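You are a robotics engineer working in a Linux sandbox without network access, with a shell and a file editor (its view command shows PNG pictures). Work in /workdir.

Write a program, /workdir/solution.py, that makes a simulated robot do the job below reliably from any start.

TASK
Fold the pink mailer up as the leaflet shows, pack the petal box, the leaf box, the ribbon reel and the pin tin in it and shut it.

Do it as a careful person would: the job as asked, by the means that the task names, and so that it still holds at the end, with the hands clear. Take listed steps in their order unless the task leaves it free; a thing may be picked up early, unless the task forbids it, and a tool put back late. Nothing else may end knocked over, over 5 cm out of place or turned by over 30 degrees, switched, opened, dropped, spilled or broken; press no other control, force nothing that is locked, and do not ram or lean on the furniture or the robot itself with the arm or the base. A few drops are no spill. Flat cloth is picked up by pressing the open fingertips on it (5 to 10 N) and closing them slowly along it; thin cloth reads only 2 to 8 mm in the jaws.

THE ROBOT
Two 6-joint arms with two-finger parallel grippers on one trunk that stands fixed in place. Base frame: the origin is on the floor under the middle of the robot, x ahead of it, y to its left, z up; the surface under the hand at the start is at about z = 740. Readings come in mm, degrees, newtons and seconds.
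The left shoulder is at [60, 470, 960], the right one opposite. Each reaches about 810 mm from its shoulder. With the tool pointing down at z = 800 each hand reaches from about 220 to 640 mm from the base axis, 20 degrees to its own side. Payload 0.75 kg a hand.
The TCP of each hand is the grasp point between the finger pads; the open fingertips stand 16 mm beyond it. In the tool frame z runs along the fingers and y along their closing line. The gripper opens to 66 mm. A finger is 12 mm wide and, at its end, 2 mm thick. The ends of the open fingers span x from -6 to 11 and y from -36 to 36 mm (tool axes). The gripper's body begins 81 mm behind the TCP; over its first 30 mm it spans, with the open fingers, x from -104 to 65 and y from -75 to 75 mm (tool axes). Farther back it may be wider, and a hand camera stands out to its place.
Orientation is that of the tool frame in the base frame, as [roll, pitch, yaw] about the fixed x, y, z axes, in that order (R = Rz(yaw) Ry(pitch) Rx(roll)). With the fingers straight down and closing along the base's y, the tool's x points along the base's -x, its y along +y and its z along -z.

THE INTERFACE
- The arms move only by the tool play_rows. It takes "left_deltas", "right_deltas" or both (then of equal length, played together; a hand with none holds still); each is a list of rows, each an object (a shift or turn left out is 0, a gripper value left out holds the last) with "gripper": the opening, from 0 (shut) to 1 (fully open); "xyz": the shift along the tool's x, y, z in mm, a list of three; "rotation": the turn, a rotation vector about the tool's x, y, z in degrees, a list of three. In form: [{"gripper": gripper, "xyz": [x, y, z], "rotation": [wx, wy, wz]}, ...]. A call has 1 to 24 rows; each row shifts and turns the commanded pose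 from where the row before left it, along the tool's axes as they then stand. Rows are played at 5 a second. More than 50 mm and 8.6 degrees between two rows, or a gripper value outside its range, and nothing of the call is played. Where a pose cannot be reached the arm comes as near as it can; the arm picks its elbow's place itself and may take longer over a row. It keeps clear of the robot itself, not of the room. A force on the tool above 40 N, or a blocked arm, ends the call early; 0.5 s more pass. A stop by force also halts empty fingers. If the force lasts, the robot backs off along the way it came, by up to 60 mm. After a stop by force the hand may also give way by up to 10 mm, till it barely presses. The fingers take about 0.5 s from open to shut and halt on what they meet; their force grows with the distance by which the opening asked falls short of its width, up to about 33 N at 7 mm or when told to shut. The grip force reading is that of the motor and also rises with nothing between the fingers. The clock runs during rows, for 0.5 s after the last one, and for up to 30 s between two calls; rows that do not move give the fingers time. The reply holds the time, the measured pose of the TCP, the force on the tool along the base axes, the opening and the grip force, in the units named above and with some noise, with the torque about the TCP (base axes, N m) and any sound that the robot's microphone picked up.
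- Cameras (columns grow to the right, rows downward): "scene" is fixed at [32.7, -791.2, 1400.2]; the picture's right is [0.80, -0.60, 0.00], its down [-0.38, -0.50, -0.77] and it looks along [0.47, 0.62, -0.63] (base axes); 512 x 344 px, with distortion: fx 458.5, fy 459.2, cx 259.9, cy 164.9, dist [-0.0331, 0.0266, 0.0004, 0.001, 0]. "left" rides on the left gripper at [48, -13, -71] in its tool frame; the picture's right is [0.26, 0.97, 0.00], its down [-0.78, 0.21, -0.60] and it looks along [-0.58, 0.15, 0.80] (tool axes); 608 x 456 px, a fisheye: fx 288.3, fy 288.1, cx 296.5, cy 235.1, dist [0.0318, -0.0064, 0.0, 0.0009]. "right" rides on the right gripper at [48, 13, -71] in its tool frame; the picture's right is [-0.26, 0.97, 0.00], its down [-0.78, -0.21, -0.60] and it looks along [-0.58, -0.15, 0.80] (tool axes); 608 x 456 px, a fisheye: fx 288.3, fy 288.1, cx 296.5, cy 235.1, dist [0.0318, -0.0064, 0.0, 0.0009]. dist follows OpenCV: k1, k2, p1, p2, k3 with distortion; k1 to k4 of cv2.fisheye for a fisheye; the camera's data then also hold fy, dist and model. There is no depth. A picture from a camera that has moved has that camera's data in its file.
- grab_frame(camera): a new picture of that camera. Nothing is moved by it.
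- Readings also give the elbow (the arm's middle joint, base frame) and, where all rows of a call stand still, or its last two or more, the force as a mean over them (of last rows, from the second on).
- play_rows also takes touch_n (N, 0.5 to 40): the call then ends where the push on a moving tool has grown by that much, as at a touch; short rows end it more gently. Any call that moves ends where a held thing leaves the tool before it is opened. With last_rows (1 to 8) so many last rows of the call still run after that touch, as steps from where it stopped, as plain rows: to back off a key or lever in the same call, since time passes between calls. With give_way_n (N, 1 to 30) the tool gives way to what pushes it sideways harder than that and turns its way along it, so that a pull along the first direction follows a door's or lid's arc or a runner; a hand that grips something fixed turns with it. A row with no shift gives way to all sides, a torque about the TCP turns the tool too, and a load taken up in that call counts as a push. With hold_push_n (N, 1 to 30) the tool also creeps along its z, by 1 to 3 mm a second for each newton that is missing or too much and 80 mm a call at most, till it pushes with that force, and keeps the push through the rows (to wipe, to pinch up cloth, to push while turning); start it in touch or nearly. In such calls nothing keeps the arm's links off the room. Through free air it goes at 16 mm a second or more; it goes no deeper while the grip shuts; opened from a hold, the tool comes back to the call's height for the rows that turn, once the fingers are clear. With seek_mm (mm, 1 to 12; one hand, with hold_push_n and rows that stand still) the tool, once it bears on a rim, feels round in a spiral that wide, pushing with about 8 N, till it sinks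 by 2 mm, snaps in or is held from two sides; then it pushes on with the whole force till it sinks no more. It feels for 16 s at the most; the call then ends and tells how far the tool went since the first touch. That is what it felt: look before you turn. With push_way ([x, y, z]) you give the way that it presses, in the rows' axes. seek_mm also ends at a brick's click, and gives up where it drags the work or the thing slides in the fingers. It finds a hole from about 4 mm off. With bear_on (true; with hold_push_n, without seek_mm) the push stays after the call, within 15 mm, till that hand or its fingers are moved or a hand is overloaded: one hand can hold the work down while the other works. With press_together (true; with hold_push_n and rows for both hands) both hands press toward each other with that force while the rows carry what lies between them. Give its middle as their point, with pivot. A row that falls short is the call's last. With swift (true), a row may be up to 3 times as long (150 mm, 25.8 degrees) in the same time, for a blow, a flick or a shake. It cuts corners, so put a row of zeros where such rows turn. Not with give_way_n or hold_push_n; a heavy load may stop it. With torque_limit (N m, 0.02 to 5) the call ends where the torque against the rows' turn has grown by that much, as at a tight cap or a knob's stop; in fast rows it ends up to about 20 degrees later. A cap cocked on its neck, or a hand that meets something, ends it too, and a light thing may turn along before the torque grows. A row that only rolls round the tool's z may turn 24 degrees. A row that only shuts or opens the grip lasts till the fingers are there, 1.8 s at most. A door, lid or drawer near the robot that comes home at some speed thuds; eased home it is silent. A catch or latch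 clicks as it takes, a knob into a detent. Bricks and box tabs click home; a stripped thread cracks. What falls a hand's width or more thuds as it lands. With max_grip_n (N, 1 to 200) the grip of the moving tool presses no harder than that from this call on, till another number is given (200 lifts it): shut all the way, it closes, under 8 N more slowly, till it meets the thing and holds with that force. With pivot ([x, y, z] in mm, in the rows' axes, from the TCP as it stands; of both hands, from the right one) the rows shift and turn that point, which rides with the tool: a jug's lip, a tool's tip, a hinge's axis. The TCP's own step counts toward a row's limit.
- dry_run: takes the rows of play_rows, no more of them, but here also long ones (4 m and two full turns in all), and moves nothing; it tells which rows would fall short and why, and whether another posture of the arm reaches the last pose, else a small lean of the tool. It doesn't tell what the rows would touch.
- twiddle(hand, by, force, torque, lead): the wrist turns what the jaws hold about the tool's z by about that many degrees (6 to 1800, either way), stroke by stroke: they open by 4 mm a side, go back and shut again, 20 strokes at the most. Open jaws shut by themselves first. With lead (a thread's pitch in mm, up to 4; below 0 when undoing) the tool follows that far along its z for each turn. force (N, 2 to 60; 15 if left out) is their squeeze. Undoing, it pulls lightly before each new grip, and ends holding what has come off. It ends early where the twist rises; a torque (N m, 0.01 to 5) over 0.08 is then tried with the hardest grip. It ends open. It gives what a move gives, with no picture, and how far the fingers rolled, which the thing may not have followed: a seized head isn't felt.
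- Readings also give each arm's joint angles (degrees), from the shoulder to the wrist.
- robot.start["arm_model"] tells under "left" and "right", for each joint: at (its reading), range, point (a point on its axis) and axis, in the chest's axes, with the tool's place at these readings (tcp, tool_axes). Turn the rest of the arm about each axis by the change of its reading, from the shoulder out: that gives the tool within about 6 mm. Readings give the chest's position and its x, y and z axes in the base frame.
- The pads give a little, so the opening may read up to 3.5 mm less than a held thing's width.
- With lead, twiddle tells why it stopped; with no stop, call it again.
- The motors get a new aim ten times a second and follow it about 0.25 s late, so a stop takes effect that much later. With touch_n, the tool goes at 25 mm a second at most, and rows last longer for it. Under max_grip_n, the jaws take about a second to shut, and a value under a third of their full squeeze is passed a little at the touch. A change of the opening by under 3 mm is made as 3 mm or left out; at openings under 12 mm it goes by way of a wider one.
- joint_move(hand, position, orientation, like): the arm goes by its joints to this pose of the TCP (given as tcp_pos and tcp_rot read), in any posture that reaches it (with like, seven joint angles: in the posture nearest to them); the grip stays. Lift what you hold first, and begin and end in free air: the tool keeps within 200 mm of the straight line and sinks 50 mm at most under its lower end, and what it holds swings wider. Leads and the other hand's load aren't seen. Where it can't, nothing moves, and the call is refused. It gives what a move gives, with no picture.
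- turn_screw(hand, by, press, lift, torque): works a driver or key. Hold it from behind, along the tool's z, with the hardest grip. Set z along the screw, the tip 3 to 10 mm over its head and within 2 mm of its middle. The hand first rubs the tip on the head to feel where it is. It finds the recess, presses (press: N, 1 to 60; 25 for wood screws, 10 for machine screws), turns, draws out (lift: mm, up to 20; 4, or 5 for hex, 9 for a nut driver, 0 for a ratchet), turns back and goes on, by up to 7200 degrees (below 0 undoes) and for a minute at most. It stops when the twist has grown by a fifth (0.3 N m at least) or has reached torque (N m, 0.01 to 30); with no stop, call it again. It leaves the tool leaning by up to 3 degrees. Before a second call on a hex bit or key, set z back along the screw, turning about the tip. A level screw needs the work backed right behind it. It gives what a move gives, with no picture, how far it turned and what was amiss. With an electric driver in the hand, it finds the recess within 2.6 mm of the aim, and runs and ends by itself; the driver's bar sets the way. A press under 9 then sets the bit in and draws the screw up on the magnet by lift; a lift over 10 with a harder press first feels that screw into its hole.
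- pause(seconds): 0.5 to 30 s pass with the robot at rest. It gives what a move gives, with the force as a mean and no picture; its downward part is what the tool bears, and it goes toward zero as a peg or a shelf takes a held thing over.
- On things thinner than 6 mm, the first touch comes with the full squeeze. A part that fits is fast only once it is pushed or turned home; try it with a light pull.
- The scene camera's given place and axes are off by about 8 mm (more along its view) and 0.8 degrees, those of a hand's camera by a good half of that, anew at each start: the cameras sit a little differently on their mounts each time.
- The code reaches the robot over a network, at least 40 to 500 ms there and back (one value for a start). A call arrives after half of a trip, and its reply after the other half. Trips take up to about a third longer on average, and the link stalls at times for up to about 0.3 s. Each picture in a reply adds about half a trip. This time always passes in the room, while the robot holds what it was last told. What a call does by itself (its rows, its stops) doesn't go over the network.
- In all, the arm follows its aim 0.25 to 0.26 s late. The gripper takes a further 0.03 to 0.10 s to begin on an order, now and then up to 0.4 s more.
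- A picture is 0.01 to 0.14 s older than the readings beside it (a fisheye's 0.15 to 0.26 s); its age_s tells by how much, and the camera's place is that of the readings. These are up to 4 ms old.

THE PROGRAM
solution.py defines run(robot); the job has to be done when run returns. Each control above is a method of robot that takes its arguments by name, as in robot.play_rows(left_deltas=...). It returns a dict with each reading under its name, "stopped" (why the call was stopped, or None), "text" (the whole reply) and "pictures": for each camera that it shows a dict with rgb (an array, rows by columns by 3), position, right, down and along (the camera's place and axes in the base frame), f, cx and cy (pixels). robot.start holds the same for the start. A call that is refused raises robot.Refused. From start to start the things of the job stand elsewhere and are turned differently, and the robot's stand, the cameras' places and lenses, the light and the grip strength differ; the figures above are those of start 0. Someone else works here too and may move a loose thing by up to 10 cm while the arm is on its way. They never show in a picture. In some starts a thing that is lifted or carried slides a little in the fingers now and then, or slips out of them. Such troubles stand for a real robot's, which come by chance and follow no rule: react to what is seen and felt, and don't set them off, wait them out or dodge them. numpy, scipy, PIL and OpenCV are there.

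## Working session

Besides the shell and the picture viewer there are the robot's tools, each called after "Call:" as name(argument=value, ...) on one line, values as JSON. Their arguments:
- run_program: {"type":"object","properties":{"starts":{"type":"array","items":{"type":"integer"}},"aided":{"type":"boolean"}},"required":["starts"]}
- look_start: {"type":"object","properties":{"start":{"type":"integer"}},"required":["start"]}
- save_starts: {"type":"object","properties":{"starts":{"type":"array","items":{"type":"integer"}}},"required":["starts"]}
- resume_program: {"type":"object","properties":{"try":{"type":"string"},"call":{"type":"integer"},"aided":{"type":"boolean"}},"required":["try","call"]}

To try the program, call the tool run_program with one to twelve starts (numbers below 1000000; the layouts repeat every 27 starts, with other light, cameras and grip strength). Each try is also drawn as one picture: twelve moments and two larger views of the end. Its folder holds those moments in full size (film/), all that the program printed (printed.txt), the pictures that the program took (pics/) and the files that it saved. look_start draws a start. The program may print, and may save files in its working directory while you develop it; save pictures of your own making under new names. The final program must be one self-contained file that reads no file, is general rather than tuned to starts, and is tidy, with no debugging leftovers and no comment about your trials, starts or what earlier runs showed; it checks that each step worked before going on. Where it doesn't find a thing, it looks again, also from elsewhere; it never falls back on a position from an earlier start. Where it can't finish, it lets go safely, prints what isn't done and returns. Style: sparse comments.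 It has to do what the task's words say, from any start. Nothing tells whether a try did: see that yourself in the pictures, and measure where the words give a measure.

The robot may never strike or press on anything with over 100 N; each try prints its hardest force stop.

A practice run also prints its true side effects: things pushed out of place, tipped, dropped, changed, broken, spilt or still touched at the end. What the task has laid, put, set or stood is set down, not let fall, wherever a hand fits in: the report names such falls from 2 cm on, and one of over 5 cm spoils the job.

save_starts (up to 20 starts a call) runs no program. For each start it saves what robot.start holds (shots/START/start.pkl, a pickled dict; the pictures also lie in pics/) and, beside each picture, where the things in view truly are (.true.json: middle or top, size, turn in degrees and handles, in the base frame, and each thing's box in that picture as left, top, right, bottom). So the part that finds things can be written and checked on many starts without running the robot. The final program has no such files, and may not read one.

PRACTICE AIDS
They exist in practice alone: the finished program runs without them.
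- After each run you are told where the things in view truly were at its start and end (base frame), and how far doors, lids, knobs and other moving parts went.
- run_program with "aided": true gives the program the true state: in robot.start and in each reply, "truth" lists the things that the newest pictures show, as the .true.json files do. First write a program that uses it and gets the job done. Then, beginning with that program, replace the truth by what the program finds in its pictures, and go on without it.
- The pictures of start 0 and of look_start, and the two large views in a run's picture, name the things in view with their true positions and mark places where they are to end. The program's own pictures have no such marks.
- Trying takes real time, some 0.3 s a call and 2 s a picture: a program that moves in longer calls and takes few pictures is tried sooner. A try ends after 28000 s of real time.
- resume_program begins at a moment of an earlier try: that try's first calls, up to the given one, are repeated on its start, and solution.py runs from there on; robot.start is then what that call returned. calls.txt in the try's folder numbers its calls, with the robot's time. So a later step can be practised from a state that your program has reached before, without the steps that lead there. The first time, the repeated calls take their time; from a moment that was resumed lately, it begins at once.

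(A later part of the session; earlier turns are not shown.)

Call:
run_program(starts=[34,250,225,28,30,33,40,41,43,45,48,49], aided=false)

```text
start 34: the program ran to its end; ended at 1438 s after 610 calls; force stops 0; side effects: none; picture: runs/066_start34/film.png
truly, at the start (base frame, mm): pink mailer middle [287.0, -55.0, 741.0], turned -89.0 degrees; petal box middle [381.0, 284.0, 749.0], turned -107.0 degrees; pink mailer inside top [291.0, -55.0, 743.0], turned -89.0 degrees; leaf box middle [482.0, -422.0, 748.0], turned -92.0 degrees; ribbon reel middle [294.0, 310.0, 749.0], turned 82.0 degrees; pin tin middle [405.0, -340.0, 748.0], turned -103.0 degrees; pink mailer right back ear middle [369.0, -162.0, 741.0], turned to 0.0 degrees (shut 90.0, open 0.0); pink mailer left back ear middle [364.0, 56.0, 741.0], turned to 0.0 degrees (shut 90.0, open 0.0); pink mailer right lid wing middle [451.0, -147.0, 741.0], turned to 0.0 degrees (shut 90.0, open 0.0); pink mailer left outer wall middle [285.0, 60.0, 741.0], turned to -0.0 degrees (shut 90.0, open 0.0); pink mailer left wall top middle [284.0, 90.0, 741.0], turned to 0.0 degrees (shut 90.0, open 0.0); pink mailer right inner wall middle [291.0, -229.0, 741.0], turned to 0.0 degrees (shut 90.0, open 0.0); pink mailer left inner wall middle [283.0, 120.0, 741.0], turned to 0.0 degrees (shut 90.0, open 0.0); pink mailer right wall top middle [290.0, -199.0, 741.0], turned to 0.0 degrees (shut 90.0, open 0.0); pink mailer left lid wing middle [447.0, 45.0, 741.0], turned to 0.0 degrees (shut 90.0, open 0.0); pink mailer right outer wall middle [290.0, -170.0, 741.0], turned to -0.0 degrees (shut 90.0, open 0.0)
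truly, at the end (base frame, mm): pink mailer inside top [358.0, 7.0, 743.0], turned -100.0 degrees; pink mailer left wall top middle [369.0, 91.0, 795.0], turned to 82.6 degrees (shut 90.0, open 0.0); pink mailer right wall top middle [338.0, -76.0, 795.0], turned to 82.1 degrees (shut 90.0, open 0.0); pink mailer left outer wall middle [370.0, 95.0, 768.0], turned to 89.5 degrees (shut 90.0, open 0.0); pink mailer left inner wall middle [368.0, 88.0, 769.0], turned to 96.6 degrees (shut 90.0, open 0.0); pink mailer right outer wall middle [338.0, -79.0, 768.0], turned to 89.5 degrees (shut 90.0, open 0.0); pink mailer right inner wall middle [339.0, -72.0, 769.0], turned to 97.1 degrees (shut 90.0, open 0.0); pink mailer right lid wing middle [341.0, -64.0, 773.0], turned to 103.2 degrees (shut 90.0, open 0.0); pink mailer lid middle [354.0, 8.0, 792.0], turned to 91.5 degrees (shut 90.0, open 0.0); pink mailer front wall middle [300.0, 17.0, 768.0], turned to 89.2 degrees (shut 90.0, open 0.0); pink mailer tuck flap middle [303.0, 17.0, 767.0], turned to 88.0 degrees (shut 90.0, open 0.0); pink mailer back wall middle [407.0, -2.0, 768.0], turned to 91.0 degrees (shut 90.0, open 0.0)
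truly, parts that move: pink mailer right back ear turns from 90 (shut) to 0 (open) degrees: 0 at the start, -61.5 to 172 on the way, 89.5 at the end; pink mailer left back ear turns from 90 (shut) to 0 (open) degrees: 0 at the start, -34.2 to 171.5 on the way, 89.5 at the end; pink mailer right lid wing turns from 90 (shut) to 0 (open) degrees: 0 at the start, 0 to 172 on the way, 103.2 at the end; pink mailer left outer wall turns from 90 (shut) to 0 (open) degrees: -0 at the start, -0 to 90.9 on the way, 89.5 at the end; pink mailer left wall top turns from 90 (shut) to 0 (open) degrees: 0 at the start, 0 to 98.6 on the way, 82.6 at the end; pink mailer right inner wall turns from 90 (shut) to 0 (open) degrees: 0 at the start, 0 to 119.1 on the way, 97.1 at the end; pink mailer left inner wall turns from 90 (shut) to 0 (open) degrees: 0 at the start, 0 to 103.5 on the way, 96.6 at the end; pink mailer right wall top turns from 90 (shut) to 0 (open) degrees: 0 at the start, 0 to 98.9 on the way, 82.1 at the end
DONE
repeats {'turn the blank': 2} clicks 4

start 250: the program ran to its end; ended at 1218 s after 583 calls; force stops 0; side effects: none; picture: runs/066_start250/film.png
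truly, at the start (base frame, mm): pink mailer middle [287.0, -55.0, 741.0], turned -89.0 degrees; petal box middle [381.0, 284.0, 749.0], turned -107.0 degrees; pink mailer inside top [291.0, -55.0, 743.0], turned -89.0 degrees; leaf box middle [482.0, -422.0, 748.0], turned -92.0 degrees; ribbon reel middle [294.0, 310.0, 749.0], turned 82.0 degrees; pin tin middle [405.0, -340.0, 748.0], turned -103.0 degrees; pink mailer left inner wall middle [283.0, 120.0, 741.0], turned to 0.0 degrees (shut 90.0, open 0.0); pink mailer left wall top middle [284.0, 90.0, 741.0], turned to 0.0 degrees (shut 90.0, open 0.0); pink mailer left back ear middle [364.0, 56.0, 741.0], turned to 0.0 degrees (shut 90.0, open 0.0); pink mailer right inner wall middle [291.0, -229.0, 741.0], turned to 0.0 degrees (shut 90.0, open 0.0); pink mailer left outer wall middle [285.0, 60.0, 741.0], turned to -0.0 degrees (shut 90.0, open 0.0); pink mailer right back ear middle [369.0, -162.0, 741.0], turned to 0.0 degrees (shut 90.0, open 0.0); pink mailer right lid wing middle [451.0, -147.0, 741.0], turned to 0.0 degrees (shut 90.0, open 0.0); pink mailer right wall top middle [290.0, -199.0, 741.0], turned to 0.0 degrees (shut 90.0, open 0.0); pink mailer right outer wall middle [290.0, -170.0, 741.0], turned to -0.0 degrees (shut 90.0, open 0.0); pink mailer left lid wing middle [447.0, 45.0, 741.0], turned to 0.0 degrees (shut 90.0, open 0.0)
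truly, at the end (base frame, mm): pink mailer middle [352.0, 13.0, 741.0], turned -102.0 degrees; pink mailer inside top [356.0, 12.0, 743.0], turned -102.0 degrees; pink mailer left wall top middle [371.0, 96.0, 795.0], turned to 83.1 degrees (shut 90.0, open 0.0); pink mailer left outer wall middle [371.0, 99.0, 768.0], turned to 89.5 degrees (shut 90.0, open 0.0); pink mailer left inner wall middle [370.0, 93.0, 769.0], turned to 96.1 degrees (shut 90.0, open 0.0); pink mailer right wall top middle [334.0, -70.0, 795.0], turned to 83.2 degrees (shut 90.0, open 0.0); pink mailer right outer wall middle [333.0, -73.0, 768.0], turned to 89.5 degrees (shut 90.0, open 0.0); pink mailer right inner wall middle [335.0, -66.0, 769.0], turned to 95.9 degrees (shut 90.0, open 0.0); pink mailer right lid wing middle [337.0, -58.0, 773.0], turned to 103.3 degrees (shut 90.0, open 0.0); pink mailer front wall middle [299.0, 25.0, 768.0], turned to 89.2 degrees (shut 90.0, open 0.0); pink mailer lid middle [353.0, 13.0, 792.0], turned to 91.5 degrees (shut 90.0, open 0.0); pink mailer tuck flap middle [302.0, 24.0, 767.0], turned to 88.0 degrees (shut 90.0, open 0.0); pink mailer back wall middle [405.0, 1.0, 768.0], turned to 91.0 degrees (shut 90.0, open 0.0)
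truly, parts that move: pink mailer left inner wall turns from 90 (shut) to 0 (open) degrees: 0 at the start, 0 to 109.5 on the way, 96.1 at the end; pink mailer left wall top turns from 90 (shut) to 0 (open) degrees: 0 at the start, 0 to 98.7 on the way, 83.1 at the end; pink mailer left back ear turns from 90 (shut) to 0 (open) degrees: 0 at the start, -62.6 to 172 on the way, 89.5 at the end; pink mailer right inner wall turns from 90 (shut) to 0 (open) degrees: 0 at the start, 0 to 106 on the way, 95.9 at the end; pink mailer left outer wall turns from 90 (shut) to 0 (open) degrees: -0 at the start, -0 to 90.8 on the way, 89.5 at the end; pink mailer right back ear turns from 90 (shut) to 0 (open) degrees: 0 at the start, -62.6 to 172 on the way, 89.5 at the end; pink mailer right lid wing turns from 90 (shut) to 0 (open) degrees: 0 at the start, 0 to 172 on the way, 103.3 at the end; pink mailer right wall top turns from 90 (shut) to 0 (open) degrees: 0 at the start, 0 to 98.9 on the way, 83.2 at the end
DONE
repeats {'turn the blank': 2} clicks 4

start 225: the program ran to its end; ended at 1170 s after 606 calls; force stops 0; side effects: none; picture: runs/066_start225/film.png
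truly, at the start (base frame, mm): pink mailer middle [364.0, 74.0, 741.0], turned -69.0 degrees; petal box middle [534.0, 311.0, 749.0], turned -70.0 degrees; pink mailer inside top [368.0, 76.0, 743.0], turned -69.0 degrees; leaf box middle [593.0, -108.0, 748.0], turned 71.0 degrees; ribbon reel middle [369.0, 388.0, 749.0], turned 148.0 degrees; pin tin middle [274.0, -136.0, 748.0], turned 51.0 degrees; pink mailer right front ear middle [328.0, -56.0, 741.0], turned to -0.0 degrees (shut 90.0, open 0.0); pink mailer right outer wall middle [405.0, -33.0, 741.0], turned to -0.0 degrees (shut 90.0, open 0.0); pink mailer right wall top middle [415.0, -61.0, 741.0], turned to 0.0 degrees (shut 90.0, open 0.0); pink mailer right inner wall middle [426.0, -89.0, 741.0], turned to 0.0 degrees (shut 90.0, open 0.0); pink mailer front wall middle [289.0, 46.0, 741.0], turned to 0.0 degrees (shut 90.0, open 0.0); pink mailer right back ear middle [477.0, 1.0, 741.0], turned to 0.0 degrees (shut 90.0, open 0.0); pink mailer left lid wing middle [481.0, 222.0, 741.0], turned to 0.0 degrees (shut 90.0, open 0.0); pink mailer left back ear middle [400.0, 204.0, 741.0], turned to 0.0 degrees (shut 90.0, open 0.0); pink mailer back wall middle [440.0, 103.0, 741.0], turned to -0.0 degrees (shut 90.0, open 0.0); pink mailer left inner wall middle [302.0, 237.0, 741.0], turned to 0.0 degrees (shut 90.0, open 0.0)
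truly, at the end (base frame, mm): pink mailer inside top [358.0, 9.0, 743.0], turned -103.0 degrees; pink mailer left wall top middle [373.0, 93.0, 795.0], turned to 82.6 degrees (shut 90.0, open 0.0); pink mailer left outer wall middle [374.0, 96.0, 768.0], turned to 89.5 degrees (shut 90.0, open 0.0); pink mailer right wall top middle [335.0, -73.0, 795.0], turned to 81.7 degrees (shut 90.0, open 0.0); pink mailer left inner wall middle [373.0, 89.0, 769.0], turned to 96.5 degrees (shut 90.0, open 0.0); pink mailer right outer wall middle [334.0, -76.0, 768.0], turned to 89.5 degrees (shut 90.0, open 0.0); pink mailer right inner wall middle [336.0, -69.0, 769.0], turned to 97.4 degrees (shut 90.0, open 0.0); pink mailer right lid wing middle [338.0, -61.0, 773.0], turned to 103.3 degrees (shut 90.0, open 0.0); pink mailer front wall middle [301.0, 22.0, 768.0], turned to 89.2 degrees (shut 90.0, open 0.0); pink mailer tuck flap middle [304.0, 22.0, 767.0], turned to 88.0 degrees (shut 90.0, open 0.0); pink mailer lid middle [355.0, 10.0, 792.0], turned to 91.5 degrees (shut 90.0, open 0.0); pink mailer back wall middle [407.0, -2.0, 768.0], turned to 91.0 degrees (shut 90.0, open 0.0)
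truly, parts that move: pink mailer right front ear turns from 90 (shut) to 0 (open) degrees: -0 at the start, -49.6 to 172 on the way, 89.5 at the end; pink mailer right outer wall turns from 90 (shut) to 0 (open) degrees: -0 at the start, -0 to 90.9 on the way, 89.5 at the end; pink mailer right wall top turns from 90 (shut) to 0 (open) degrees: 0 at the start, 0 to 99 on the way, 81.7 at the end; pink mailer right inner wall turns from 90 (shut) to 0 (open) degrees: 0 at the start, 0 to 106.6 on the way, 97.4 at the end; pink mailer front wall turns from 90 (shut) to 0 (open) degrees: 0 at the start, 0 to 152.1 on the way, 89.2 at the end; pink mailer right back ear turns from 90 (shut) to 0 (open) degrees: 0 at the start, -40.4 to 172 on the way, 89.5 at the end; pink mailer left lid wing turns from 90 (shut) to 0 (open) degrees: 0 at the start, -0.5 to 172 on the way, 101.8 at the end; pink mailer left back ear turns from 90 (shut) to 0 (open) degrees: 0 at the start, -21.1 to 172 on the way, 89.5 at the end
DONE
repeats {'raise the front wall': 3} clicks 4

start 28: the program ran to its end; ended at 1263 s after 610 calls; force stops 0; side effects: none; picture: runs/066_start28/film.png
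truly, at the start (base frame, mm): pink mailer middle [311.0, 99.0, 741.0], turned -90.0 degrees; petal box middle [299.0, 422.0, 749.0], turned -175.0 degrees; pink mailer inside top [315.0, 99.0, 743.0], turned -90.0 degrees; leaf box middle [364.0, -193.0, 748.0], turned -98.0 degrees; ribbon reel middle [408.0, 320.0, 749.0], turned -88.0 degrees; pin tin middle [568.0, -139.0, 748.0], turned 53.0 degrees; pink mailer right outer wall middle [311.0, -16.0, 741.0], turned to -0.0 degrees (shut 90.0, open 0.0); pink mailer right back ear middle [391.0, -10.0, 741.0], turned to 0.0 degrees (shut 90.0, open 0.0); pink mailer right wall top middle [311.0, -46.0, 741.0], turned to 0.0 degrees (shut 90.0, open 0.0); pink mailer right inner wall middle [311.0, -75.0, 741.0], turned to 0.0 degrees (shut 90.0, open 0.0); pink mailer right front ear middle [231.0, -10.0, 741.0], turned to -0.0 degrees (shut 90.0, open 0.0); pink mailer back wall middle [392.0, 99.0, 741.0], turned to -0.0 degrees (shut 90.0, open 0.0); pink mailer right lid wing middle [472.0, 3.0, 741.0], turned to 0.0 degrees (shut 90.0, open 0.0); pink mailer front wall middle [230.0, 99.0, 741.0], turned to 0.0 degrees (shut 90.0, open 0.0); pink mailer lid middle [471.0, 99.0, 741.0], turned to -0.0 degrees (shut 90.0, open 0.0); pink mailer left inner wall middle [311.0, 273.0, 741.0], turned to 0.0 degrees (shut 90.0, open 0.0)
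truly, at the end (base frame, mm): pink mailer middle [349.0, 3.0, 741.0], turned -103.0 degrees; pink mailer inside top [353.0, 3.0, 743.0], turned -103.0 degrees; pink mailer left wall top middle [369.0, 86.0, 795.0], turned to 82.6 degrees (shut 90.0, open 0.0); pink mailer right wall top middle [329.0, -79.0, 795.0], turned to 82.6 degrees (shut 90.0, open 0.0); pink mailer left outer wall middle [370.0, 90.0, 768.0], turned to 89.5 degrees (shut 90.0, open 0.0); pink mailer right outer wall middle [329.0, -83.0, 768.0], turned to 89.5 degrees (shut 90.0, open 0.0); pink mailer right inner wall middle [330.0, -76.0, 769.0], turned to 96.5 degrees (shut 90.0, open 0.0); pink mailer right lid wing middle [333.0, -67.0, 773.0], turned to 103.3 degrees (shut 90.0, open 0.0); pink mailer front wall middle [296.0, 16.0, 768.0], turned to 89.2 degrees (shut 90.0, open 0.0); pink mailer tuck flap middle [299.0, 15.0, 767.0], turned to 88.0 degrees (shut 90.0, open 0.0); pink mailer lid middle [350.0, 3.0, 792.0], turned to 91.5 degrees (shut 90.0, open 0.0); pink mailer back wall middle [402.0, -9.0, 768.0], turned to 91.0 degrees (shut 90.0, open 0.0)
truly, parts that move: pink mailer right outer wall turns from 90 (shut) to 0 (open) degrees: -0 at the start, -0 to 90.9 on the way, 89.5 at the end; pink mailer right back ear turns from 90 (shut) to 0 (open) degrees: 0 at the start, -40.4 to 172 on the way, 89.5 at the end; pink mailer right wall top turns from 90 (shut) to 0 (open) degrees: 0 at the start, 0 to 99 on the way, 82.6 at the end; pink mailer right inner wall turns from 90 (shut) to 0 (open) degrees: 0 at the start, 0 to 105.6 on the way, 96.5 at the end; pink mailer right front ear turns from 90 (shut) to 0 (open) degrees: -0 at the start, -47.9 to 172 on the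 way, 89.5 at the end; pink mailer back wall turns from 90 (shut) to 0 (open) degrees: -0 at the start, -0 to 151 on the way, 91 at the end; pink mailer right lid wing turns from 90 (shut) to 0 (open) degrees: 0 at the start, -0.5 to 172 on the way, 103.3 at the end; pink mailer front wall turns from 90 (shut) to 0 (open) degrees: 0 at the start, 0 to 151.6 on the way, 89.2 at the end
DONE
repeats {'turn the blank': 2} clicks 4

start 30: the program ran to its end; ended at 1207 s after 619 calls; force stops 0; side effects: none; picture: runs/066_start30/film.png
truly, at the start (base frame, mm): pink mailer middle [263.0, -42.0, 741.0], turned -91.0 degrees; petal box middle [358.0, 287.0, 749.0], turned -114.0 degrees; pink mailer inside top [267.0, -42.0, 743.0], turned -91.0 degrees; leaf box middle [390.0, -350.0, 748.0], turned -153.0 degrees; ribbon reel middle [308.0, 387.0, 749.0], turned -100.0 degrees; pin tin middle [467.0, -262.0, 748.0], turned -42.0 degrees; pink mailer right back ear middle [340.0, -153.0, 741.0], turned to 0.0 degrees (shut 90.0, open 0.0); pink mailer right lid wing middle [422.0, -142.0, 741.0], turned to 0.0 degrees (shut 90.0, open 0.0); pink mailer right wall top middle [260.0, -187.0, 741.0], turned to 0.0 degrees (shut 90.0, open 0.0); pink mailer right outer wall middle [260.0, -157.0, 741.0], turned to -0.0 degrees (shut 90.0, open 0.0); pink mailer right inner wall middle [259.0, -216.0, 741.0], turned to 0.0 degrees (shut 90.0, open 0.0); pink mailer back wall middle [344.0, -44.0, 741.0], turned to -0.0 degrees (shut 90.0, open 0.0); pink mailer lid middle [423.0, -46.0, 741.0], turned to -0.0 degrees (shut 90.0, open 0.0); pink mailer left inner wall middle [267.0, 132.0, 741.0], turned to 0.0 degrees (shut 90.0, open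 0.0); pink mailer left wall top middle [266.0, 103.0, 741.0], turned to 0.0 degrees (shut 90.0, open 0.0); pink mailer left back ear middle [345.0, 65.0, 741.0], turned to 0.0 degrees (shut 90.0, open 0.0)
truly, at the end (base frame, mm): pink mailer inside top [354.0, 4.0, 743.0], turned -104.0 degrees; pink mailer right wall top middle [330.0, -78.0, 795.0], turned to 81.4 degrees (shut 90.0, open 0.0); pink mailer left wall top middle [370.0, 88.0, 795.0], turned to 82.4 degrees (shut 90.0, open 0.0); pink mailer right outer wall middle [329.0, -81.0, 768.0], turned to 89.5 degrees (shut 90.0, open 0.0); pink mailer left outer wall middle [370.0, 91.0, 768.0], turned to 89.5 degrees (shut 90.0, open 0.0); pink mailer right inner wall middle [331.0, -74.0, 770.0], turned to 97.8 degrees (shut 90.0, open 0.0); pink mailer left inner wall middle [369.0, 84.0, 769.0], turned to 96.7 degrees (shut 90.0, open 0.0); pink mailer right lid wing middle [333.0, -66.0, 773.0], turned to 103.3 degrees (shut 90.0, open 0.0); pink mailer front wall middle [296.0, 18.0, 768.0], turned to 89.2 degrees (shut 90.0, open 0.0); pink mailer tuck flap middle [299.0, 17.0, 767.0], turned to 88.0 degrees (shut 90.0, open 0.0); pink mailer lid middle [350.0, 5.0, 792.0], turned to 91.5 degrees (shut 90.0, open 0.0); pink mailer back wall middle [402.0, -8.0, 768.0], turned to 91.0 degrees (shut 90.0, open 0.0)
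truly, parts that move: pink mailer right back ear turns from 90 (shut) to 0 (open) degrees: 0 at the start, -21.1 to 172 on the way, 89.5 at the end; pink mailer right lid wing turns from 90 (shut) to 0 (open) degrees: 0 at the start, -0.4 to 172 on the way, 103.3 at the end; pink mailer right wall top turns from 90 (shut) to 0 (open) degrees: 0 at the start, 0 to 91.6 on the way, 81.4 at the end; pink mailer right outer wall turns from 90 (shut) to 0 (open) degrees: -0 at the start, -0 to 90.9 on the way, 89.5 at the end; pink mailer right inner wall turns from 90 (shut) to 0 (open) degrees: 0 at the start, 0 to 111.5 on the way, 97.8 at the end; pink mailer back wall turns from 90 (shut) to 0 (open) degrees: -0 at the start, -0.1 to 151.1 on the way, 91 at the end; pink mailer lid turns from 90 (shut) to 0 (open) degrees: -0 at the start, -99.5 to 91.5 on the way, 91.5 at the end; pink mailer left inner wall turns from 90 (shut) to 0 (open) degrees: 0 at the start, 0 to 110.9 on the way, 96.7 at the end
DONE
repeats {'turn the blank': 2, 'lift the flap': 2, 'raise the front wall': 3} clicks 4

start 33: the program ran to its end; ended at 1353 s after 667 calls; force stops 0; side effects: none; picture: runs/066_start33/film.png
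truly, at the start (base frame, mm): pink mailer middle [375.0, 147.0, 741.0], turned -94.0 degrees; petal box middle [492.0, 360.0, 749.0], turned -52.0 degrees; pink mailer inside top [379.0, 146.0, 743.0], turned -94.0 degrees; leaf box middle [373.0, -172.0, 748.0], turned -88.0 degrees; ribbon reel middle [671.0, 315.0, 749.0], turned 136.0 degrees; pin tin middle [545.0, -89.0, 748.0], turned 61.0 degrees; pink mailer right inner wall middle [363.0, -27.0, 741.0], turned to 0.0 degrees (shut 90.0, open 0.0); pink mailer right wall top middle [365.0, 2.0, 741.0], turned to 0.0 degrees (shut 90.0, open 0.0); pink mailer right outer wall middle [367.0, 32.0, 741.0], turned to -0.0 degrees (shut 90.0, open 0.0); pink mailer right front ear middle [288.0, 44.0, 741.0], turned to -0.0 degrees (shut 90.0, open 0.0); pink mailer right back ear middle [447.0, 32.0, 741.0], turned to 0.0 degrees (shut 90.0, open 0.0); pink mailer left outer wall middle [384.0, 261.0, 741.0], turned to -0.0 degrees (shut 90.0, open 0.0); pink mailer left wall top middle [386.0, 291.0, 741.0], turned to 0.0 degrees (shut 90.0, open 0.0); pink mailer left inner wall middle [388.0, 320.0, 741.0], turned to 0.0 degrees (shut 90.0, open 0.0); pink mailer left front ear middle [304.0, 261.0, 741.0], turned to -0.0 degrees (shut 90.0, open 0.0); pink mailer left back ear middle [463.0, 249.0, 741.0], turned to 0.0 degrees (shut 90.0, open 0.0)
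truly, at the end (base frame, mm): pink mailer inside top [357.0, 4.0, 743.0], turned -102.0 degrees; pink mailer right wall top middle [335.0, -78.0, 795.0], turned to 82.9 degrees (shut 90.0, open 0.0); pink mailer left wall top middle [371.0, 89.0, 795.0], turned to 83.8 degrees (shut 90.0, open 0.0); pink mailer right outer wall middle [334.0, -81.0, 768.0], turned to 89.5 degrees (shut 90.0, open 0.0); pink mailer left outer wall middle [372.0, 92.0, 768.0], turned to 89.5 degrees (shut 90.0, open 0.0); pink mailer right inner wall middle [336.0, -74.0, 769.0], turned to 96.2 degrees (shut 90.0, open 0.0); pink mailer left inner wall middle [371.0, 85.0, 769.0], turned to 95.4 degrees (shut 90.0, open 0.0); pink mailer right lid wing middle [338.0, -66.0, 773.0], turned to 103.3 degrees (shut 90.0, open 0.0); pink mailer front wall middle [300.0, 17.0, 768.0], turned to 89.2 degrees (shut 90.0, open 0.0); pink mailer tuck flap middle [303.0, 16.0, 767.0], turned to 88.0 degrees (shut 90.0, open 0.0); pink mailer lid middle [354.0, 5.0, 792.0], turned to 91.5 degrees (shut 90.0, open 0.0); pink mailer back wall middle [406.0, -6.0, 768.0], turned to 91.0 degrees (shut 90.0, open 0.0)
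truly, parts that move: pink mailer right inner wall turns from 90 (shut) to 0 (open) degrees: 0 at the start, 0 to 108.6 on the way, 96.2 at the end; pink mailer right wall top turns from 90 (shut) to 0 (open) degrees: 0 at the start, 0 to 98.8 on the way, 82.9 at the end; pink mailer right outer wall turns from 90 (shut) to 0 (open) degrees: -0 at the start, -0 to 90.8 on the way, 89.5 at the end; pink mailer right front ear turns from 90 (shut) to 0 (open) degrees: -0 at the start, -43.3 to 172 on the way, 89.5 at the end; pink mailer right back ear turns from 90 (shut) to 0 (open) degrees: 0 at the start, -35.6 to 172 on the way, 89.5 at the end; pink mailer left outer wall turns from 90 (shut) to 0 (open) degrees: -0 at the start, -0 to 90.9 on the way, 89.5 at the end; pink mailer left wall top turns from 90 (shut) to 0 (open) degrees: 0 at the start, 0 to 98.9 on the way, 83.8 at the end; pink mailer left inner wall turns from 90 (shut) to 0 (open) degrees: 0 at the start, 0 to 100.6 on the way, 95.4 at the end
DONE
repeats {'raise the back wall': 3} clicks 4

start 40: the program crashed; ended at 1351 s after 563 calls; force stops 0; side effects: kit box left dust is still touched; picture: runs/066_start40/film.png
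truly, at the start (base frame, mm): pink mailer middle [370.0, 78.0, 741.0], turned -111.0 degrees; petal box middle [589.0, 371.0, 749.0], turned 176.0 degrees; pink mailer inside top [374.0, 77.0, 743.0], turned -111.0 degrees; leaf box middle [332.0, -266.0, 748.0], turned -24.0 degrees; ribbon reel middle [586.0, 291.0, 749.0], turned -143.0 degrees; pin tin middle [564.0, -151.0, 748.0], turned -133.0 degrees; pink mailer left inner wall middle [433.0, 241.0, 741.0], turned to 0.0 degrees (shut 90.0, open 0.0); pink mailer left wall top middle [422.0, 213.0, 741.0], turned to 0.0 degrees (shut 90.0, open 0.0); pink mailer left outer wall middle [411.0, 185.0, 741.0], turned to -0.0 degrees (shut 90.0, open 0.0); pink mailer left front ear middle [335.0, 208.0, 741.0], turned to -0.0 degrees (shut 90.0, open 0.0); pink mailer left back ear middle [484.0, 151.0, 741.0], turned to 0.0 degrees (shut 90.0, open 0.0); pink mailer right inner wall middle [308.0, -85.0, 741.0], turned to 0.0 degrees (shut 90.0, open 0.0); pink mailer right wall top middle [318.0, -57.0, 741.0], turned to 0.0 degrees (shut 90.0, open 0.0); pink mailer right outer wall middle [329.0, -29.0, 741.0], turned to -0.0 degrees (shut 90.0, open 0.0); pink mailer right back ear middle [406.0, -52.0, 741.0], turned to 0.0 degrees (shut 90.0, open 0.0); pink mailer right front ear middle [257.0, 5.0, 741.0], turned to -0.0 degrees (shut 90.0, open 0.0)
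truly, at the end (base frame, mm): pink mailer middle [359.0, 3.0, 741.0], turned -88.0 degrees; petal box middle [357.0, 31.0, 752.0], turned 3.0 degrees; pink mailer inside top [363.0, 3.0, 743.0], turned -88.0 degrees; leaf box middle [364.0, -36.0, 751.0], turned 4.0 degrees; ribbon reel middle [360.0, 33.0, 770.0], turned 159.0 degrees; pin tin middle [376.0, -37.0, 768.0], turned -67.0 degrees; pink mailer left lid wing middle [414.0, 101.0, 848.0], turned to 0.2 degrees (shut 90.0, open 0.0); pink mailer left wall top middle [356.0, 88.0, 795.0], turned to 83.8 degrees (shut 90.0, open 0.0); pink mailer left back ear middle [386.0, 89.0, 766.0], turned to 89.9 degrees (shut 90.0, open 0.0); pink mailer right lid wing middle [415.0, -90.0, 849.0], turned to 20.2 degrees (shut 90.0, open 0.0); pink mailer left outer wall middle [356.0, 91.0, 768.0], turned to 89.5 degrees (shut 90.0, open 0.0); pink mailer left inner wall middle [356.0, 84.0, 769.0], turned to 95.4 degrees (shut 90.0, open 0.0); pink mailer lid middle [418.0, 5.0, 847.0], turned to -6.1 degrees (shut 90.0, open 0.0); pink mailer tuck flap middle [422.0, 5.0, 923.0], turned to 6.1 degrees (shut 90.0, open 0.0); pink mailer left front ear middle [325.0, 86.0, 767.0], turned to 90.0 degrees (shut 90.0, open 0.0); pink mailer back wall middle [413.0, 5.0, 768.0], turned to 90.9 degrees (shut 90.0, open 0.0)
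truly, parts that move: pink mailer left inner wall turns from 90 (shut) to 0 (open) degrees: 0 at the start, 0 to 110.6 on the way, 95.4 at the end; pink mailer left wall top turns from 90 (shut) to 0 (open) degrees: 0 at the start, 0 to 98.7 on the way, 83.8 at the end; pink mailer left outer wall turns from 90 (shut) to 0 (open) degrees: -0 at the start, -0 to 90.9 on the way, 89.5 at the end; pink mailer left front ear turns from 90 (shut) to 0 (open) degrees: -0 at the start, -48.9 to 172 on the way, 90 at the end; pink mailer left back ear turns from 90 (shut) to 0 (open) degrees: 0 at the start, -40.3 to 172 on the way, 89.9 at the end; pink mailer right inner wall turns from 90 (shut) to 0 (open) degrees: 0 at the start, 0 to 110.7 on the way, 97.8 at the end; pink mailer right wall top turns from 90 (shut) to 0 (open) degrees: 0 at the start, 0 to 90.7 on the way, 81.4 at the end; pink mailer right outer wall turns from 90 (shut) to 0 (open) degrees: -0 at the start, -0 to 90.9 on the way, 89.5 at the end
FAIL Failed('could not fold the right wing') run:2488 shut_lid:2347 work_through:1347
repeats {'fold the right wing': 5} clicks 4
Traceback (most recent call last):
  File "solution.py", line 2495, in run
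    if LAST>9 and not STOP: withdraw(bench)
                            ~~~~~~~~^^^^^^^
  File "solution.py", line 2365, in withdraw
    bench.park(arm)
    ~~~~~~~~~~^^^^^
  File "solution.py", line 1238, in park
    self.swing(arm, self.home(arm))
    ~~~~~~~~~~^^^^^^^^^^^^^^^^^^^^^
  File "solution.py", line 1228, in swing
    for q in self.route(arm, goal, grip):
             ~~~~~~~~~~^^^^^^^^^^^^^^^^^
  File "solution.py", line 1222, in route
    raise Failed(f'the {arm.hand} hand finds no clear way')
<run_path>.Failed: the left hand finds no clear way

start 41: the program ran to its end; ended at 1115 s after 572 calls; force stops 0; side effects: none; picture: runs/066_start41/film.png
truly, at the start (base frame, mm): pink mailer middle [329.0, 92.0, 741.0], turned -51.0 degrees; petal box middle [572.0, 404.0, 749.0], turned -160.0 degrees; pink mailer inside top [332.0, 95.0, 743.0], turned -51.0 degrees; leaf box middle [523.0, -335.0, 748.0], turned 54.0 degrees; ribbon reel middle [318.0, 305.0, 749.0], turned 166.0 degrees; pin tin middle [398.0, -225.0, 748.0], turned -138.0 degrees; pink mailer right front ear middle [335.0, -42.0, 741.0], turned to -0.0 degrees (shut 90.0, open 0.0); pink mailer right outer wall middle [401.0, 3.0, 741.0], turned to -0.0 degrees (shut 90.0, open 0.0); pink mailer right wall top middle [420.0, -20.0, 741.0], turned to 0.0 degrees (shut 90.0, open 0.0); pink mailer left lid wing middle [394.0, 269.0, 741.0], turned to 0.0 degrees (shut 90.0, open 0.0); pink mailer right inner wall middle [439.0, -43.0, 741.0], turned to 0.0 degrees (shut 90.0, open 0.0); pink mailer left back ear middle [323.0, 227.0, 741.0], turned to 0.0 degrees (shut 90.0, open 0.0); pink mailer lid middle [454.0, 193.0, 741.0], turned to -0.0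 degrees (shut 90.0, open 0.0); pink mailer back wall middle [392.0, 143.0, 741.0], turned to -0.0 degrees (shut 90.0, open 0.0); pink mailer front wall middle [266.0, 42.0, 741.0], turned to 0.0 degrees (shut 90.0, open 0.0); pink mailer tuck flap middle [513.0, 241.0, 741.0], turned to -0.0 degrees (shut 90.0, open 0.0)
truly, at the end (base frame, mm): pink mailer inside top [354.0, 5.0, 743.0], turned -105.0 degrees; pink mailer left wall top middle [372.0, 88.0, 795.0], turned to 82.2 degrees (shut 90.0, open 0.0); pink mailer right wall top middle [329.0, -77.0, 795.0], turned to 84.6 degrees (shut 90.0, open 0.0); pink mailer left outer wall middle [373.0, 91.0, 768.0], turned to 89.5 degrees (shut 90.0, open 0.0); pink mailer left inner wall middle [371.0, 85.0, 769.0], turned to 96.9 degrees (shut 90.0, open 0.0); pink mailer right outer wall middle [328.0, -80.0, 768.0], turned to 89.5 degrees (shut 90.0, open 0.0); pink mailer right inner wall middle [330.0, -73.0, 769.0], turned to 94.6 degrees (shut 90.0, open 0.0); pink mailer right lid wing middle [332.0, -64.0, 773.0], turned to 103.2 degrees (shut 90.0, open 0.0); pink mailer front wall middle [297.0, 20.0, 768.0], turned to 89.2 degrees (shut 90.0, open 0.0); pink mailer tuck flap middle [301.0, 19.0, 767.0], turned to 88.0 degrees (shut 90.0, open 0.0); pink mailer lid middle [351.0, 6.0, 792.0], turned to 91.5 degrees (shut 90.0, open 0.0); pink mailer back wall middle [403.0, -8.0, 768.0], turned to 91.0 degrees (shut 90.0, open 0.0)
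truly, parts that move: pink mailer right front ear turns from 90 (shut) to 0 (open) degrees: -0 at the start, -44.1 to 172 on the way, 89.5 at the end; pink mailer right outer wall turns from 90 (shut) to 0 (open) degrees: -0 at the start, -0 to 90.9 on the way, 89.5 at the end; pink mailer right wall top turns from 90 (shut) to 0 (open) degrees: 0 at the start, 0 to 99 on the way, 84.6 at the end; pink mailer left lid wing turns from 90 (shut) to 0 (open) degrees: 0 at the start, -0.4 to 172 on the way, 101.6 at the end; pink mailer right inner wall turns from 90 (shut) to 0 (open) degrees: 0 at the start, 0 to 102.4 on the way, 94.6 at the end; pink mailer left back ear turns from 90 (shut) to 0 (open) degrees: 0 at the start, -21 to 171.8 on the way, 89.5 at the end; pink mailer lid turns from 90 (shut) to 0 (open) degrees: -0 at the start, -100.1 to 91.5 on the way, 91.5 at the end; pink mailer back wall turns from 90 (shut) to 0 (open) degrees: -0 at the start, -0 to 151.1 on the way, 91 at the end
DONE
repeats {} clicks 4

start 43: the program ran to its end; ended at 1271 s after 615 calls; force stops 0; side effects: none; picture: runs/066_start43/film.png
truly, at the start (base frame, mm): pink mailer middle [370.0, 59.0, 741.0], turned -99.0 degrees; petal box middle [288.0, 269.0, 749.0], turned -83.0 degrees; pink mailer inside top [374.0, 58.0, 743.0], turned -99.0 degrees; leaf box middle [409.0, -308.0, 748.0], turned 154.0 degrees; ribbon reel middle [537.0, 215.0, 749.0], turned -133.0 degrees; pin tin middle [531.0, -200.0, 748.0], turned -86.0 degrees; pink mailer right inner wall middle [345.0, -114.0, 741.0], turned to 0.0 degrees (shut 90.0, open 0.0); pink mailer right wall top middle [349.0, -85.0, 741.0], turned to 0.0 degrees (shut 90.0,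 open 0.0); pink mailer right outer wall middle [353.0, -55.0, 741.0], turned to -0.0 degrees (shut 90.0, open 0.0); pink mailer right front ear middle [276.0, -37.0, 741.0], turned to -0.0 degrees (shut 90.0, open 0.0); pink mailer right back ear middle [433.0, -61.0, 741.0], turned to 0.0 degrees (shut 90.0, open 0.0); pink mailer front wall middle [291.0, 71.0, 741.0], turned to 0.0 degrees (shut 90.0, open 0.0); pink mailer left front ear middle [308.0, 178.0, 741.0], turned to -0.0 degrees (shut 90.0, open 0.0); pink mailer left outer wall middle [388.0, 172.0, 741.0], turned to -0.0 degrees (shut 90.0, open 0.0); pink mailer right lid wing middle [516.0, -60.0, 741.0], turned to 0.0 degrees (shut 90.0, open 0.0); pink mailer left wall top middle [392.0, 202.0, 741.0], turned to 0.0 degrees (shut 90.0, open 0.0)
truly, at the end (base frame, mm): pink mailer inside top [359.0, 6.0, 743.0], turned -102.0 degrees; pink mailer left wall top middle [373.0, 90.0, 795.0], turned to 82.6 degrees (shut 90.0, open 0.0); pink mailer right wall top middle [336.0, -76.0, 795.0], turned to 82.3 degrees (shut 90.0, open 0.0); pink mailer left outer wall middle [374.0, 93.0, 768.0], turned to 89.5 degrees (shut 90.0, open 0.0); pink mailer right outer wall middle [336.0, -80.0, 768.0], turned to 89.5 degrees (shut 90.0, open 0.0); pink mailer left inner wall middle [372.0, 86.0, 769.0], turned to 96.6 degrees (shut 90.0, open 0.0); pink mailer right inner wall middle [337.0, -73.0, 769.0], turned to 96.9 degrees (shut 90.0, open 0.0); pink mailer right lid wing middle [339.0, -64.0, 773.0], turned to 103.3 degrees (shut 90.0, open 0.0); pink mailer front wall middle [301.0, 19.0, 768.0], turned to 89.1 degrees (shut 90.0, open 0.0); pink mailer tuck flap middle [304.0, 18.0, 767.0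], turned to 88.0 degrees (shut 90.0, open 0.0); pink mailer lid middle [355.0, 7.0, 792.0], turned to 91.5 degrees (shut 90.0, open 0.0); pink mailer back wall middle [407.0, -5.0, 768.0], turned to 91.0 degrees (shut 90.0, open 0.0)
truly, parts that move: pink mailer right inner wall turns from 90 (shut) to 0 (open) degrees: 0 at the start, 0 to 111 on the way, 96.9 at the end; pink mailer right wall top turns from 90 (shut) to 0 (open) degrees: 0 at the start, 0 to 91.9 on the way, 82.3 at the end; pink mailer right outer wall turns from 90 (shut) to 0 (open) degrees: -0 at the start, -0 to 90.9 on the way, 89.5 at the end; pink mailer right front ear turns from 90 (shut) to 0 (open) degrees: -0 at the start, -40.5 to 172 on the way, 89.5 at the end; pink mailer right back ear turns from 90 (shut) to 0 (open) degrees: 0 at the start, -40.4 to 171.5 on the way, 89.5 at the end; pink mailer front wall turns from 90 (shut) to 0 (open) degrees: 0 at the start, 0 to 149.6 on the way, 89.1 at the end; pink mailer left front ear turns from 90 (shut) to 0 (open) degrees: -0 at the start, -40.5 to 172 on the way, 89.6 at the end; pink mailer left outer wall turns from 90 (shut) to 0 (open) degrees: -0 at the start, -0 to 90.9 on the way, 89.5 at the end
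DONE
repeats {} clicks 4

start 45: the program ran to its end; ended at 1215 s after 568 calls; force stops 0; side effects: none; picture: runs/066_start45/film.png
truly, at the start (base frame, mm): pink mailer middle [309.0, 120.0, 741.0], turned -111.0 degrees; petal box middle [520.0, 336.0, 749.0], turned 49.0 degrees; pink mailer inside top [313.0, 118.0, 743.0], turned -111.0 degrees; leaf box middle [422.0, -187.0, 748.0], turned -173.0 degrees; ribbon reel middle [369.0, 436.0, 749.0], turned -127.0 degrees; pin tin middle [512.0, -81.0, 748.0], turned 33.0 degrees; pink mailer right back ear middle [344.0, -10.0, 741.0], turned to 0.0 degrees (shut 90.0, open 0.0); pink mailer right lid wing middle [425.0, -28.0, 741.0], turned to 0.0 degrees (shut 90.0, open 0.0); pink mailer right outer wall middle [268.0, 13.0, 741.0], turned to -0.0 degrees (shut 90.0, open 0.0); pink mailer right wall top middle [257.0, -15.0, 741.0], turned to 0.0 degrees (shut 90.0, open 0.0); pink mailer right inner wall middle [246.0, -43.0, 741.0], turned to 0.0 degrees (shut 90.0, open 0.0); pink mailer back wall middle [385.0, 90.0, 741.0], turned to -0.0 degrees (shut 90.0, open 0.0); pink mailer lid middle [459.0, 62.0, 741.0], turned to -0.0 degrees (shut 90.0, open 0.0); pink mailer right front ear middle [196.0, 47.0, 741.0], turned to -0.0 degrees (shut 90.0, open 0.0); pink mailer tuck flap middle [529.0, 34.0, 741.0], turned to -0.0 degrees (shut 90.0, open 0.0); pink mailer front wall middle [234.0, 149.0, 741.0], turned to 0.0 degrees (shut 90.0, open 0.0)
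truly, at the end (base frame, mm): pink mailer inside top [357.0, -9.0, 743.0], turned -106.0 degrees; pink mailer right wall top middle [329.0, -90.0, 795.0], turned to 82.1 degrees (shut 90.0, open 0.0); pink mailer left wall top middle [377.0, 74.0, 795.0], turned to 83.6 degrees (shut 90.0, open 0.0); pink mailer right outer wall middle [328.0, -93.0, 768.0], turned to 89.5 degrees (shut 90.0, open 0.0); pink mailer right inner wall middle [330.0, -86.0, 769.0], turned to 97.1 degrees (shut 90.0, open 0.0); pink mailer right lid wing middle [333.0, -78.0, 773.0], turned to 103.3 degrees (shut 90.0, open 0.0); pink mailer left outer wall middle [378.0, 77.0, 768.0], turned to 89.5 degrees (shut 90.0, open 0.0); pink mailer left inner wall middle [376.0, 70.0, 769.0], turned to 95.6 degrees (shut 90.0, open 0.0); pink mailer lid middle [353.0, -8.0, 792.0], turned to 91.5 degrees (shut 90.0, open 0.0); pink mailer front wall middle [300.0, 7.0, 768.0], turned to 89.2 degrees (shut 90.0, open 0.0); pink mailer tuck flap middle [303.0, 7.0, 767.0], turned to 88.0 degrees (shut 90.0, open 0.0); pink mailer back wall middle [405.0, -23.0, 768.0], turned to 91.0 degrees (shut 90.0, open 0.0)
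truly, parts that move: pink mailer right back ear turns from 90 (shut) to 0 (open) degrees: 0 at the start, -33.4 to 172 on the way, 89.5 at the end; pink mailer right lid wing turns from 90 (shut) to 0 (open) degrees: 0 at the start, 0 to 172 on the way, 103.3 at the end; pink mailer right outer wall turns from 90 (shut) to 0 (open) degrees: -0 at the start, -0 to 90.9 on the way, 89.5 at the end; pink mailer right wall top turns from 90 (shut) to 0 (open) degrees: 0 at the start, 0 to 97.8 on the way, 82.1 at the end; pink mailer right inner wall turns from 90 (shut) to 0 (open) degrees: 0 at the start, 0 to 110.9 on the way, 97.1 at the end; pink mailer back wall turns from 90 (shut) to 0 (open) degrees: -0 at the start, -0 to 155.7 on the way, 91 at the end; pink mailer lid turns from 90 (shut) to 0 (open) degrees: -0 at the start, -102.5 to 91.5 on the way, 91.5 at the end; pink mailer right front ear turns from 90 (shut) to 0 (open) degrees: -0 at the start, -48.8 to 172 on the way, 89.5 at the end
DONE
repeats {} clicks 4

start 48: the program ran to its end; ended at 1285 s after 655 calls; force stops 0; side effects: none; picture: runs/066_start48/film.png
truly, at the start (base frame, mm): pink mailer middle [318.0, -50.0, 741.0], turned -77.0 degrees; petal box middle [569.0, 237.0, 749.0], turned 81.0 degrees; pink mailer inside top [322.0, -49.0, 743.0], turned -77.0 degrees; leaf box middle [532.0, -206.0, 748.0], turned 130.0 degrees; ribbon reel middle [404.0, 220.0, 749.0], turned 147.0 degrees; pin tin middle [341.0, -343.0, 748.0], turned -178.0 degrees; pink mailer right wall top middle [351.0, -191.0, 741.0], turned to 0.0 degrees (shut 90.0, open 0.0); pink mailer right inner wall middle [358.0, -220.0, 741.0], turned to 0.0 degrees (shut 90.0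, open 0.0); pink mailer right outer wall middle [344.0, -162.0, 741.0], turned to -0.0 degrees (shut 90.0, open 0.0); pink mailer right back ear middle [420.0, -138.0, 741.0], turned to 0.0 degrees (shut 90.0, open 0.0); pink mailer right front ear middle [265.0, -174.0, 741.0], turned to -0.0 degrees (shut 90.0, open 0.0); pink mailer right lid wing middle [497.0, -107.0, 741.0], turned to 0.0 degrees (shut 90.0, open 0.0); pink mailer left inner wall middle [278.0, 119.0, 741.0], turned to 0.0 degrees (shut 90.0, open 0.0); pink mailer left wall top middle [285.0, 91.0, 741.0], turned to 0.0 degrees (shut 90.0, open 0.0); pink mailer back wall middle [397.0, -32.0, 741.0], turned to -0.0 degrees (shut 90.0, open 0.0); pink mailer left back ear middle [370.0, 74.0, 741.0], turned to 0.0 degrees (shut 90.0, open 0.0)
truly, at the end (base frame, mm): pink mailer inside top [361.0, 9.0, 743.0], turned -100.0 degrees; pink mailer left wall top middle [372.0, 93.0, 795.0], turned to 81.7 degrees (shut 90.0, open 0.0); pink mailer right wall top middle [343.0, -74.0, 795.0], turned to 81.9 degrees (shut 90.0, open 0.0); pink mailer left outer wall middle [372.0, 97.0, 768.0], turned to 89.5 degrees (shut 90.0, open 0.0); pink mailer left inner wall middle [371.0, 90.0, 769.0], turned to 97.4 degrees (shut 90.0, open 0.0); pink mailer right outer wall middle [342.0, -78.0, 768.0], turned to 89.5 degrees (shut 90.0, open 0.0); pink mailer right inner wall middle [343.0, -71.0, 769.0], turned to 97.2 degrees (shut 90.0, open 0.0); pink mailer right lid wing middle [345.0, -62.0, 773.0], turned to 103.2 degrees (shut 90.0, open 0.0); pink mailer lid middle [358.0, 9.0, 792.0], turned to 91.5 degrees (shut 90.0, open 0.0); pink mailer front wall middle [303.0, 19.0, 768.0], turned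 to 89.2 degrees (shut 90.0, open 0.0); pink mailer tuck flap middle [306.0, 18.0, 767.0], turned to 88.0 degrees (shut 90.0, open 0.0); pink mailer back wall middle [411.0, 0.0, 768.0], turned to 91.0 degrees (shut 90.0, open 0.0)
truly, parts that move: pink mailer right wall top turns from 90 (shut) to 0 (open) degrees: 0 at the start, 0 to 98.7 on the way, 81.9 at the end; pink mailer right inner wall turns from 90 (shut) to 0 (open) degrees: 0 at the start, 0 to 110.3 on the way, 97.2 at the end; pink mailer right outer wall turns from 90 (shut) to 0 (open) degrees: -0 at the start, -0 to 90.9 on the way, 89.5 at the end; pink mailer right back ear turns from 90 (shut) to 0 (open) degrees: 0 at the start, -40.4 to 172 on the way, 89.5 at the end; pink mailer right front ear turns from 90 (shut) to 0 (open) degrees: -0 at the start, -44.9 to 172 on the way, 89.5 at the end; pink mailer right lid wing turns from 90 (shut) to 0 (open) degrees: 0 at the start, -0.4 to 172 on the way, 103.2 at the end; pink mailer left inner wall turns from 90 (shut) to 0 (open) degrees: 0 at the start, 0 to 110.4 on the way, 97.4 at the end; pink mailer left wall top turns from 90 (shut) to 0 (open) degrees: 0 at the start, 0 to 94.4 on the way, 81.7 at the end
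DONE
repeats {'turn the blank': 2, 'raise the back wall': 3} clicks 4

start 49: the program ran to its end; ended at 1235 s after 614 calls; force stops 0; side effects: none; picture: runs/066_start49/film.png
truly, at the start (base frame, mm): pink mailer middle [280.0, -1.0, 741.0], turned -89.0 degrees; petal box middle [430.0, 217.0, 749.0], turned -42.0 degrees; pink mailer inside top [284.0, -1.0, 743.0], turned -89.0 degrees; leaf box middle [433.0, -229.0, 748.0], turned 59.0 degrees; ribbon reel middle [445.0, 336.0, 749.0], turned 74.0 degrees; pin tin middle [529.0, -285.0, 748.0], turned 10.0 degrees; pink mailer right back ear middle [361.0, -109.0, 741.0], turned to 0.0 degrees (shut 90.0, open 0.0); pink mailer right outer wall middle [281.0, -116.0, 741.0], turned to -0.0 degrees (shut 90.0, open 0.0); pink mailer right wall top middle [282.0, -146.0, 741.0], turned to 0.0 degrees (shut 90.0, open 0.0); pink mailer right inner wall middle [282.0, -175.0, 741.0], turned to 0.0 degrees (shut 90.0, open 0.0); pink mailer left inner wall middle [279.0, 173.0, 741.0], turned to 0.0 degrees (shut 90.0, open 0.0); pink mailer right lid wing middle [443.0, -96.0, 741.0], turned to 0.0 degrees (shut 90.0, open 0.0); pink mailer left back ear middle [359.0, 108.0, 741.0], turned to 0.0 degrees (shut 90.0, open 0.0); pink mailer left wall top middle [279.0, 144.0, 741.0], turned to 0.0 degrees (shut 90.0, open 0.0); pink mailer right front ear middle [202.0, -110.0, 741.0], turned to -0.0 degrees (shut 90.0, open 0.0); pink mailer back wall middle [361.0, 0.0, 741.0], turned to -0.0 degrees (shut 90.0, open 0.0)
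truly, at the end (base frame, mm): pink mailer middle [348.0, 11.0, 741.0], turned -101.0 degrees; pink mailer inside top [352.0, 10.0, 743.0], turned -101.0 degrees; pink mailer left wall top middle [364.0, 94.0, 795.0], turned to 82.2 degrees (shut 90.0, open 0.0); pink mailer left outer wall middle [365.0, 98.0, 768.0], turned to 89.5 degrees (shut 90.0, open 0.0); pink mailer left inner wall middle [363.0, 91.0, 769.0], turned to 96.9 degrees (shut 90.0, open 0.0); pink mailer right wall top middle [333.0, -73.0, 795.0], turned to 84.2 degrees (shut 90.0, open 0.0); pink mailer right outer wall middle [332.0, -76.0, 768.0], turned to 89.5 degrees (shut 90.0, open 0.0); pink mailer right inner wall middle [334.0, -69.0, 769.0], turned to 94.9 degrees (shut 90.0, open 0.0); pink mailer right lid wing middle [335.0, -61.0, 773.0], turned to 103.3 degrees (shut 90.0, open 0.0); pink mailer lid middle [349.0, 11.0, 792.0], turned to 91.5 degrees (shut 90.0, open 0.0); pink mailer front wall middle [294.0, 21.0, 768.0], turned to 89.1 degrees (shut 90.0, open 0.0); pink mailer tuck flap middle [298.0, 20.0, 767.0], turned to 88.0 degrees (shut 90.0, open 0.0); pink mailer back wall middle [402.0, 1.0, 768.0], turned to 91.0 degrees (shut 90.0, open 0.0)
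truly, parts that move: pink mailer right back ear turns from 90 (shut) to 0 (open) degrees: 0 at the start, -61 to 172 on the way, 89.5 at the end; pink mailer right outer wall turns from 90 (shut) to 0 (open) degrees: -0 at the start, -0 to 90.9 on the way, 89.5 at the end; pink mailer right wall top turns from 90 (shut) to 0 (open) degrees: 0 at the start, 0 to 98.9 on the way, 84.2 at the end; pink mailer right inner wall turns from 90 (shut) to 0 (open) degrees: 0 at the start, 0 to 113.4 on the way, 94.9 at the end; pink mailer left inner wall turns from 90 (shut) to 0 (open) degrees: 0 at the start, 0 to 107.5 on the way, 96.9 at the end; pink mailer right lid wing turns from 90 (shut) to 0 (open) degrees: 0 at the start, 0 to 172 on the way, 103.3 at the end; pink mailer left back ear turns from 90 (shut) to 0 (open) degrees: 0 at the start, -33.8 to 171.5 on the way, 89.5 at the end; pink mailer left wall top turns from 90 (shut) to 0 (open) degrees: 0 at the start, 0 to 98.9 on the way, 82.2 at the end
DONE
repeats {'turn the blank': 2} clicks 4
```

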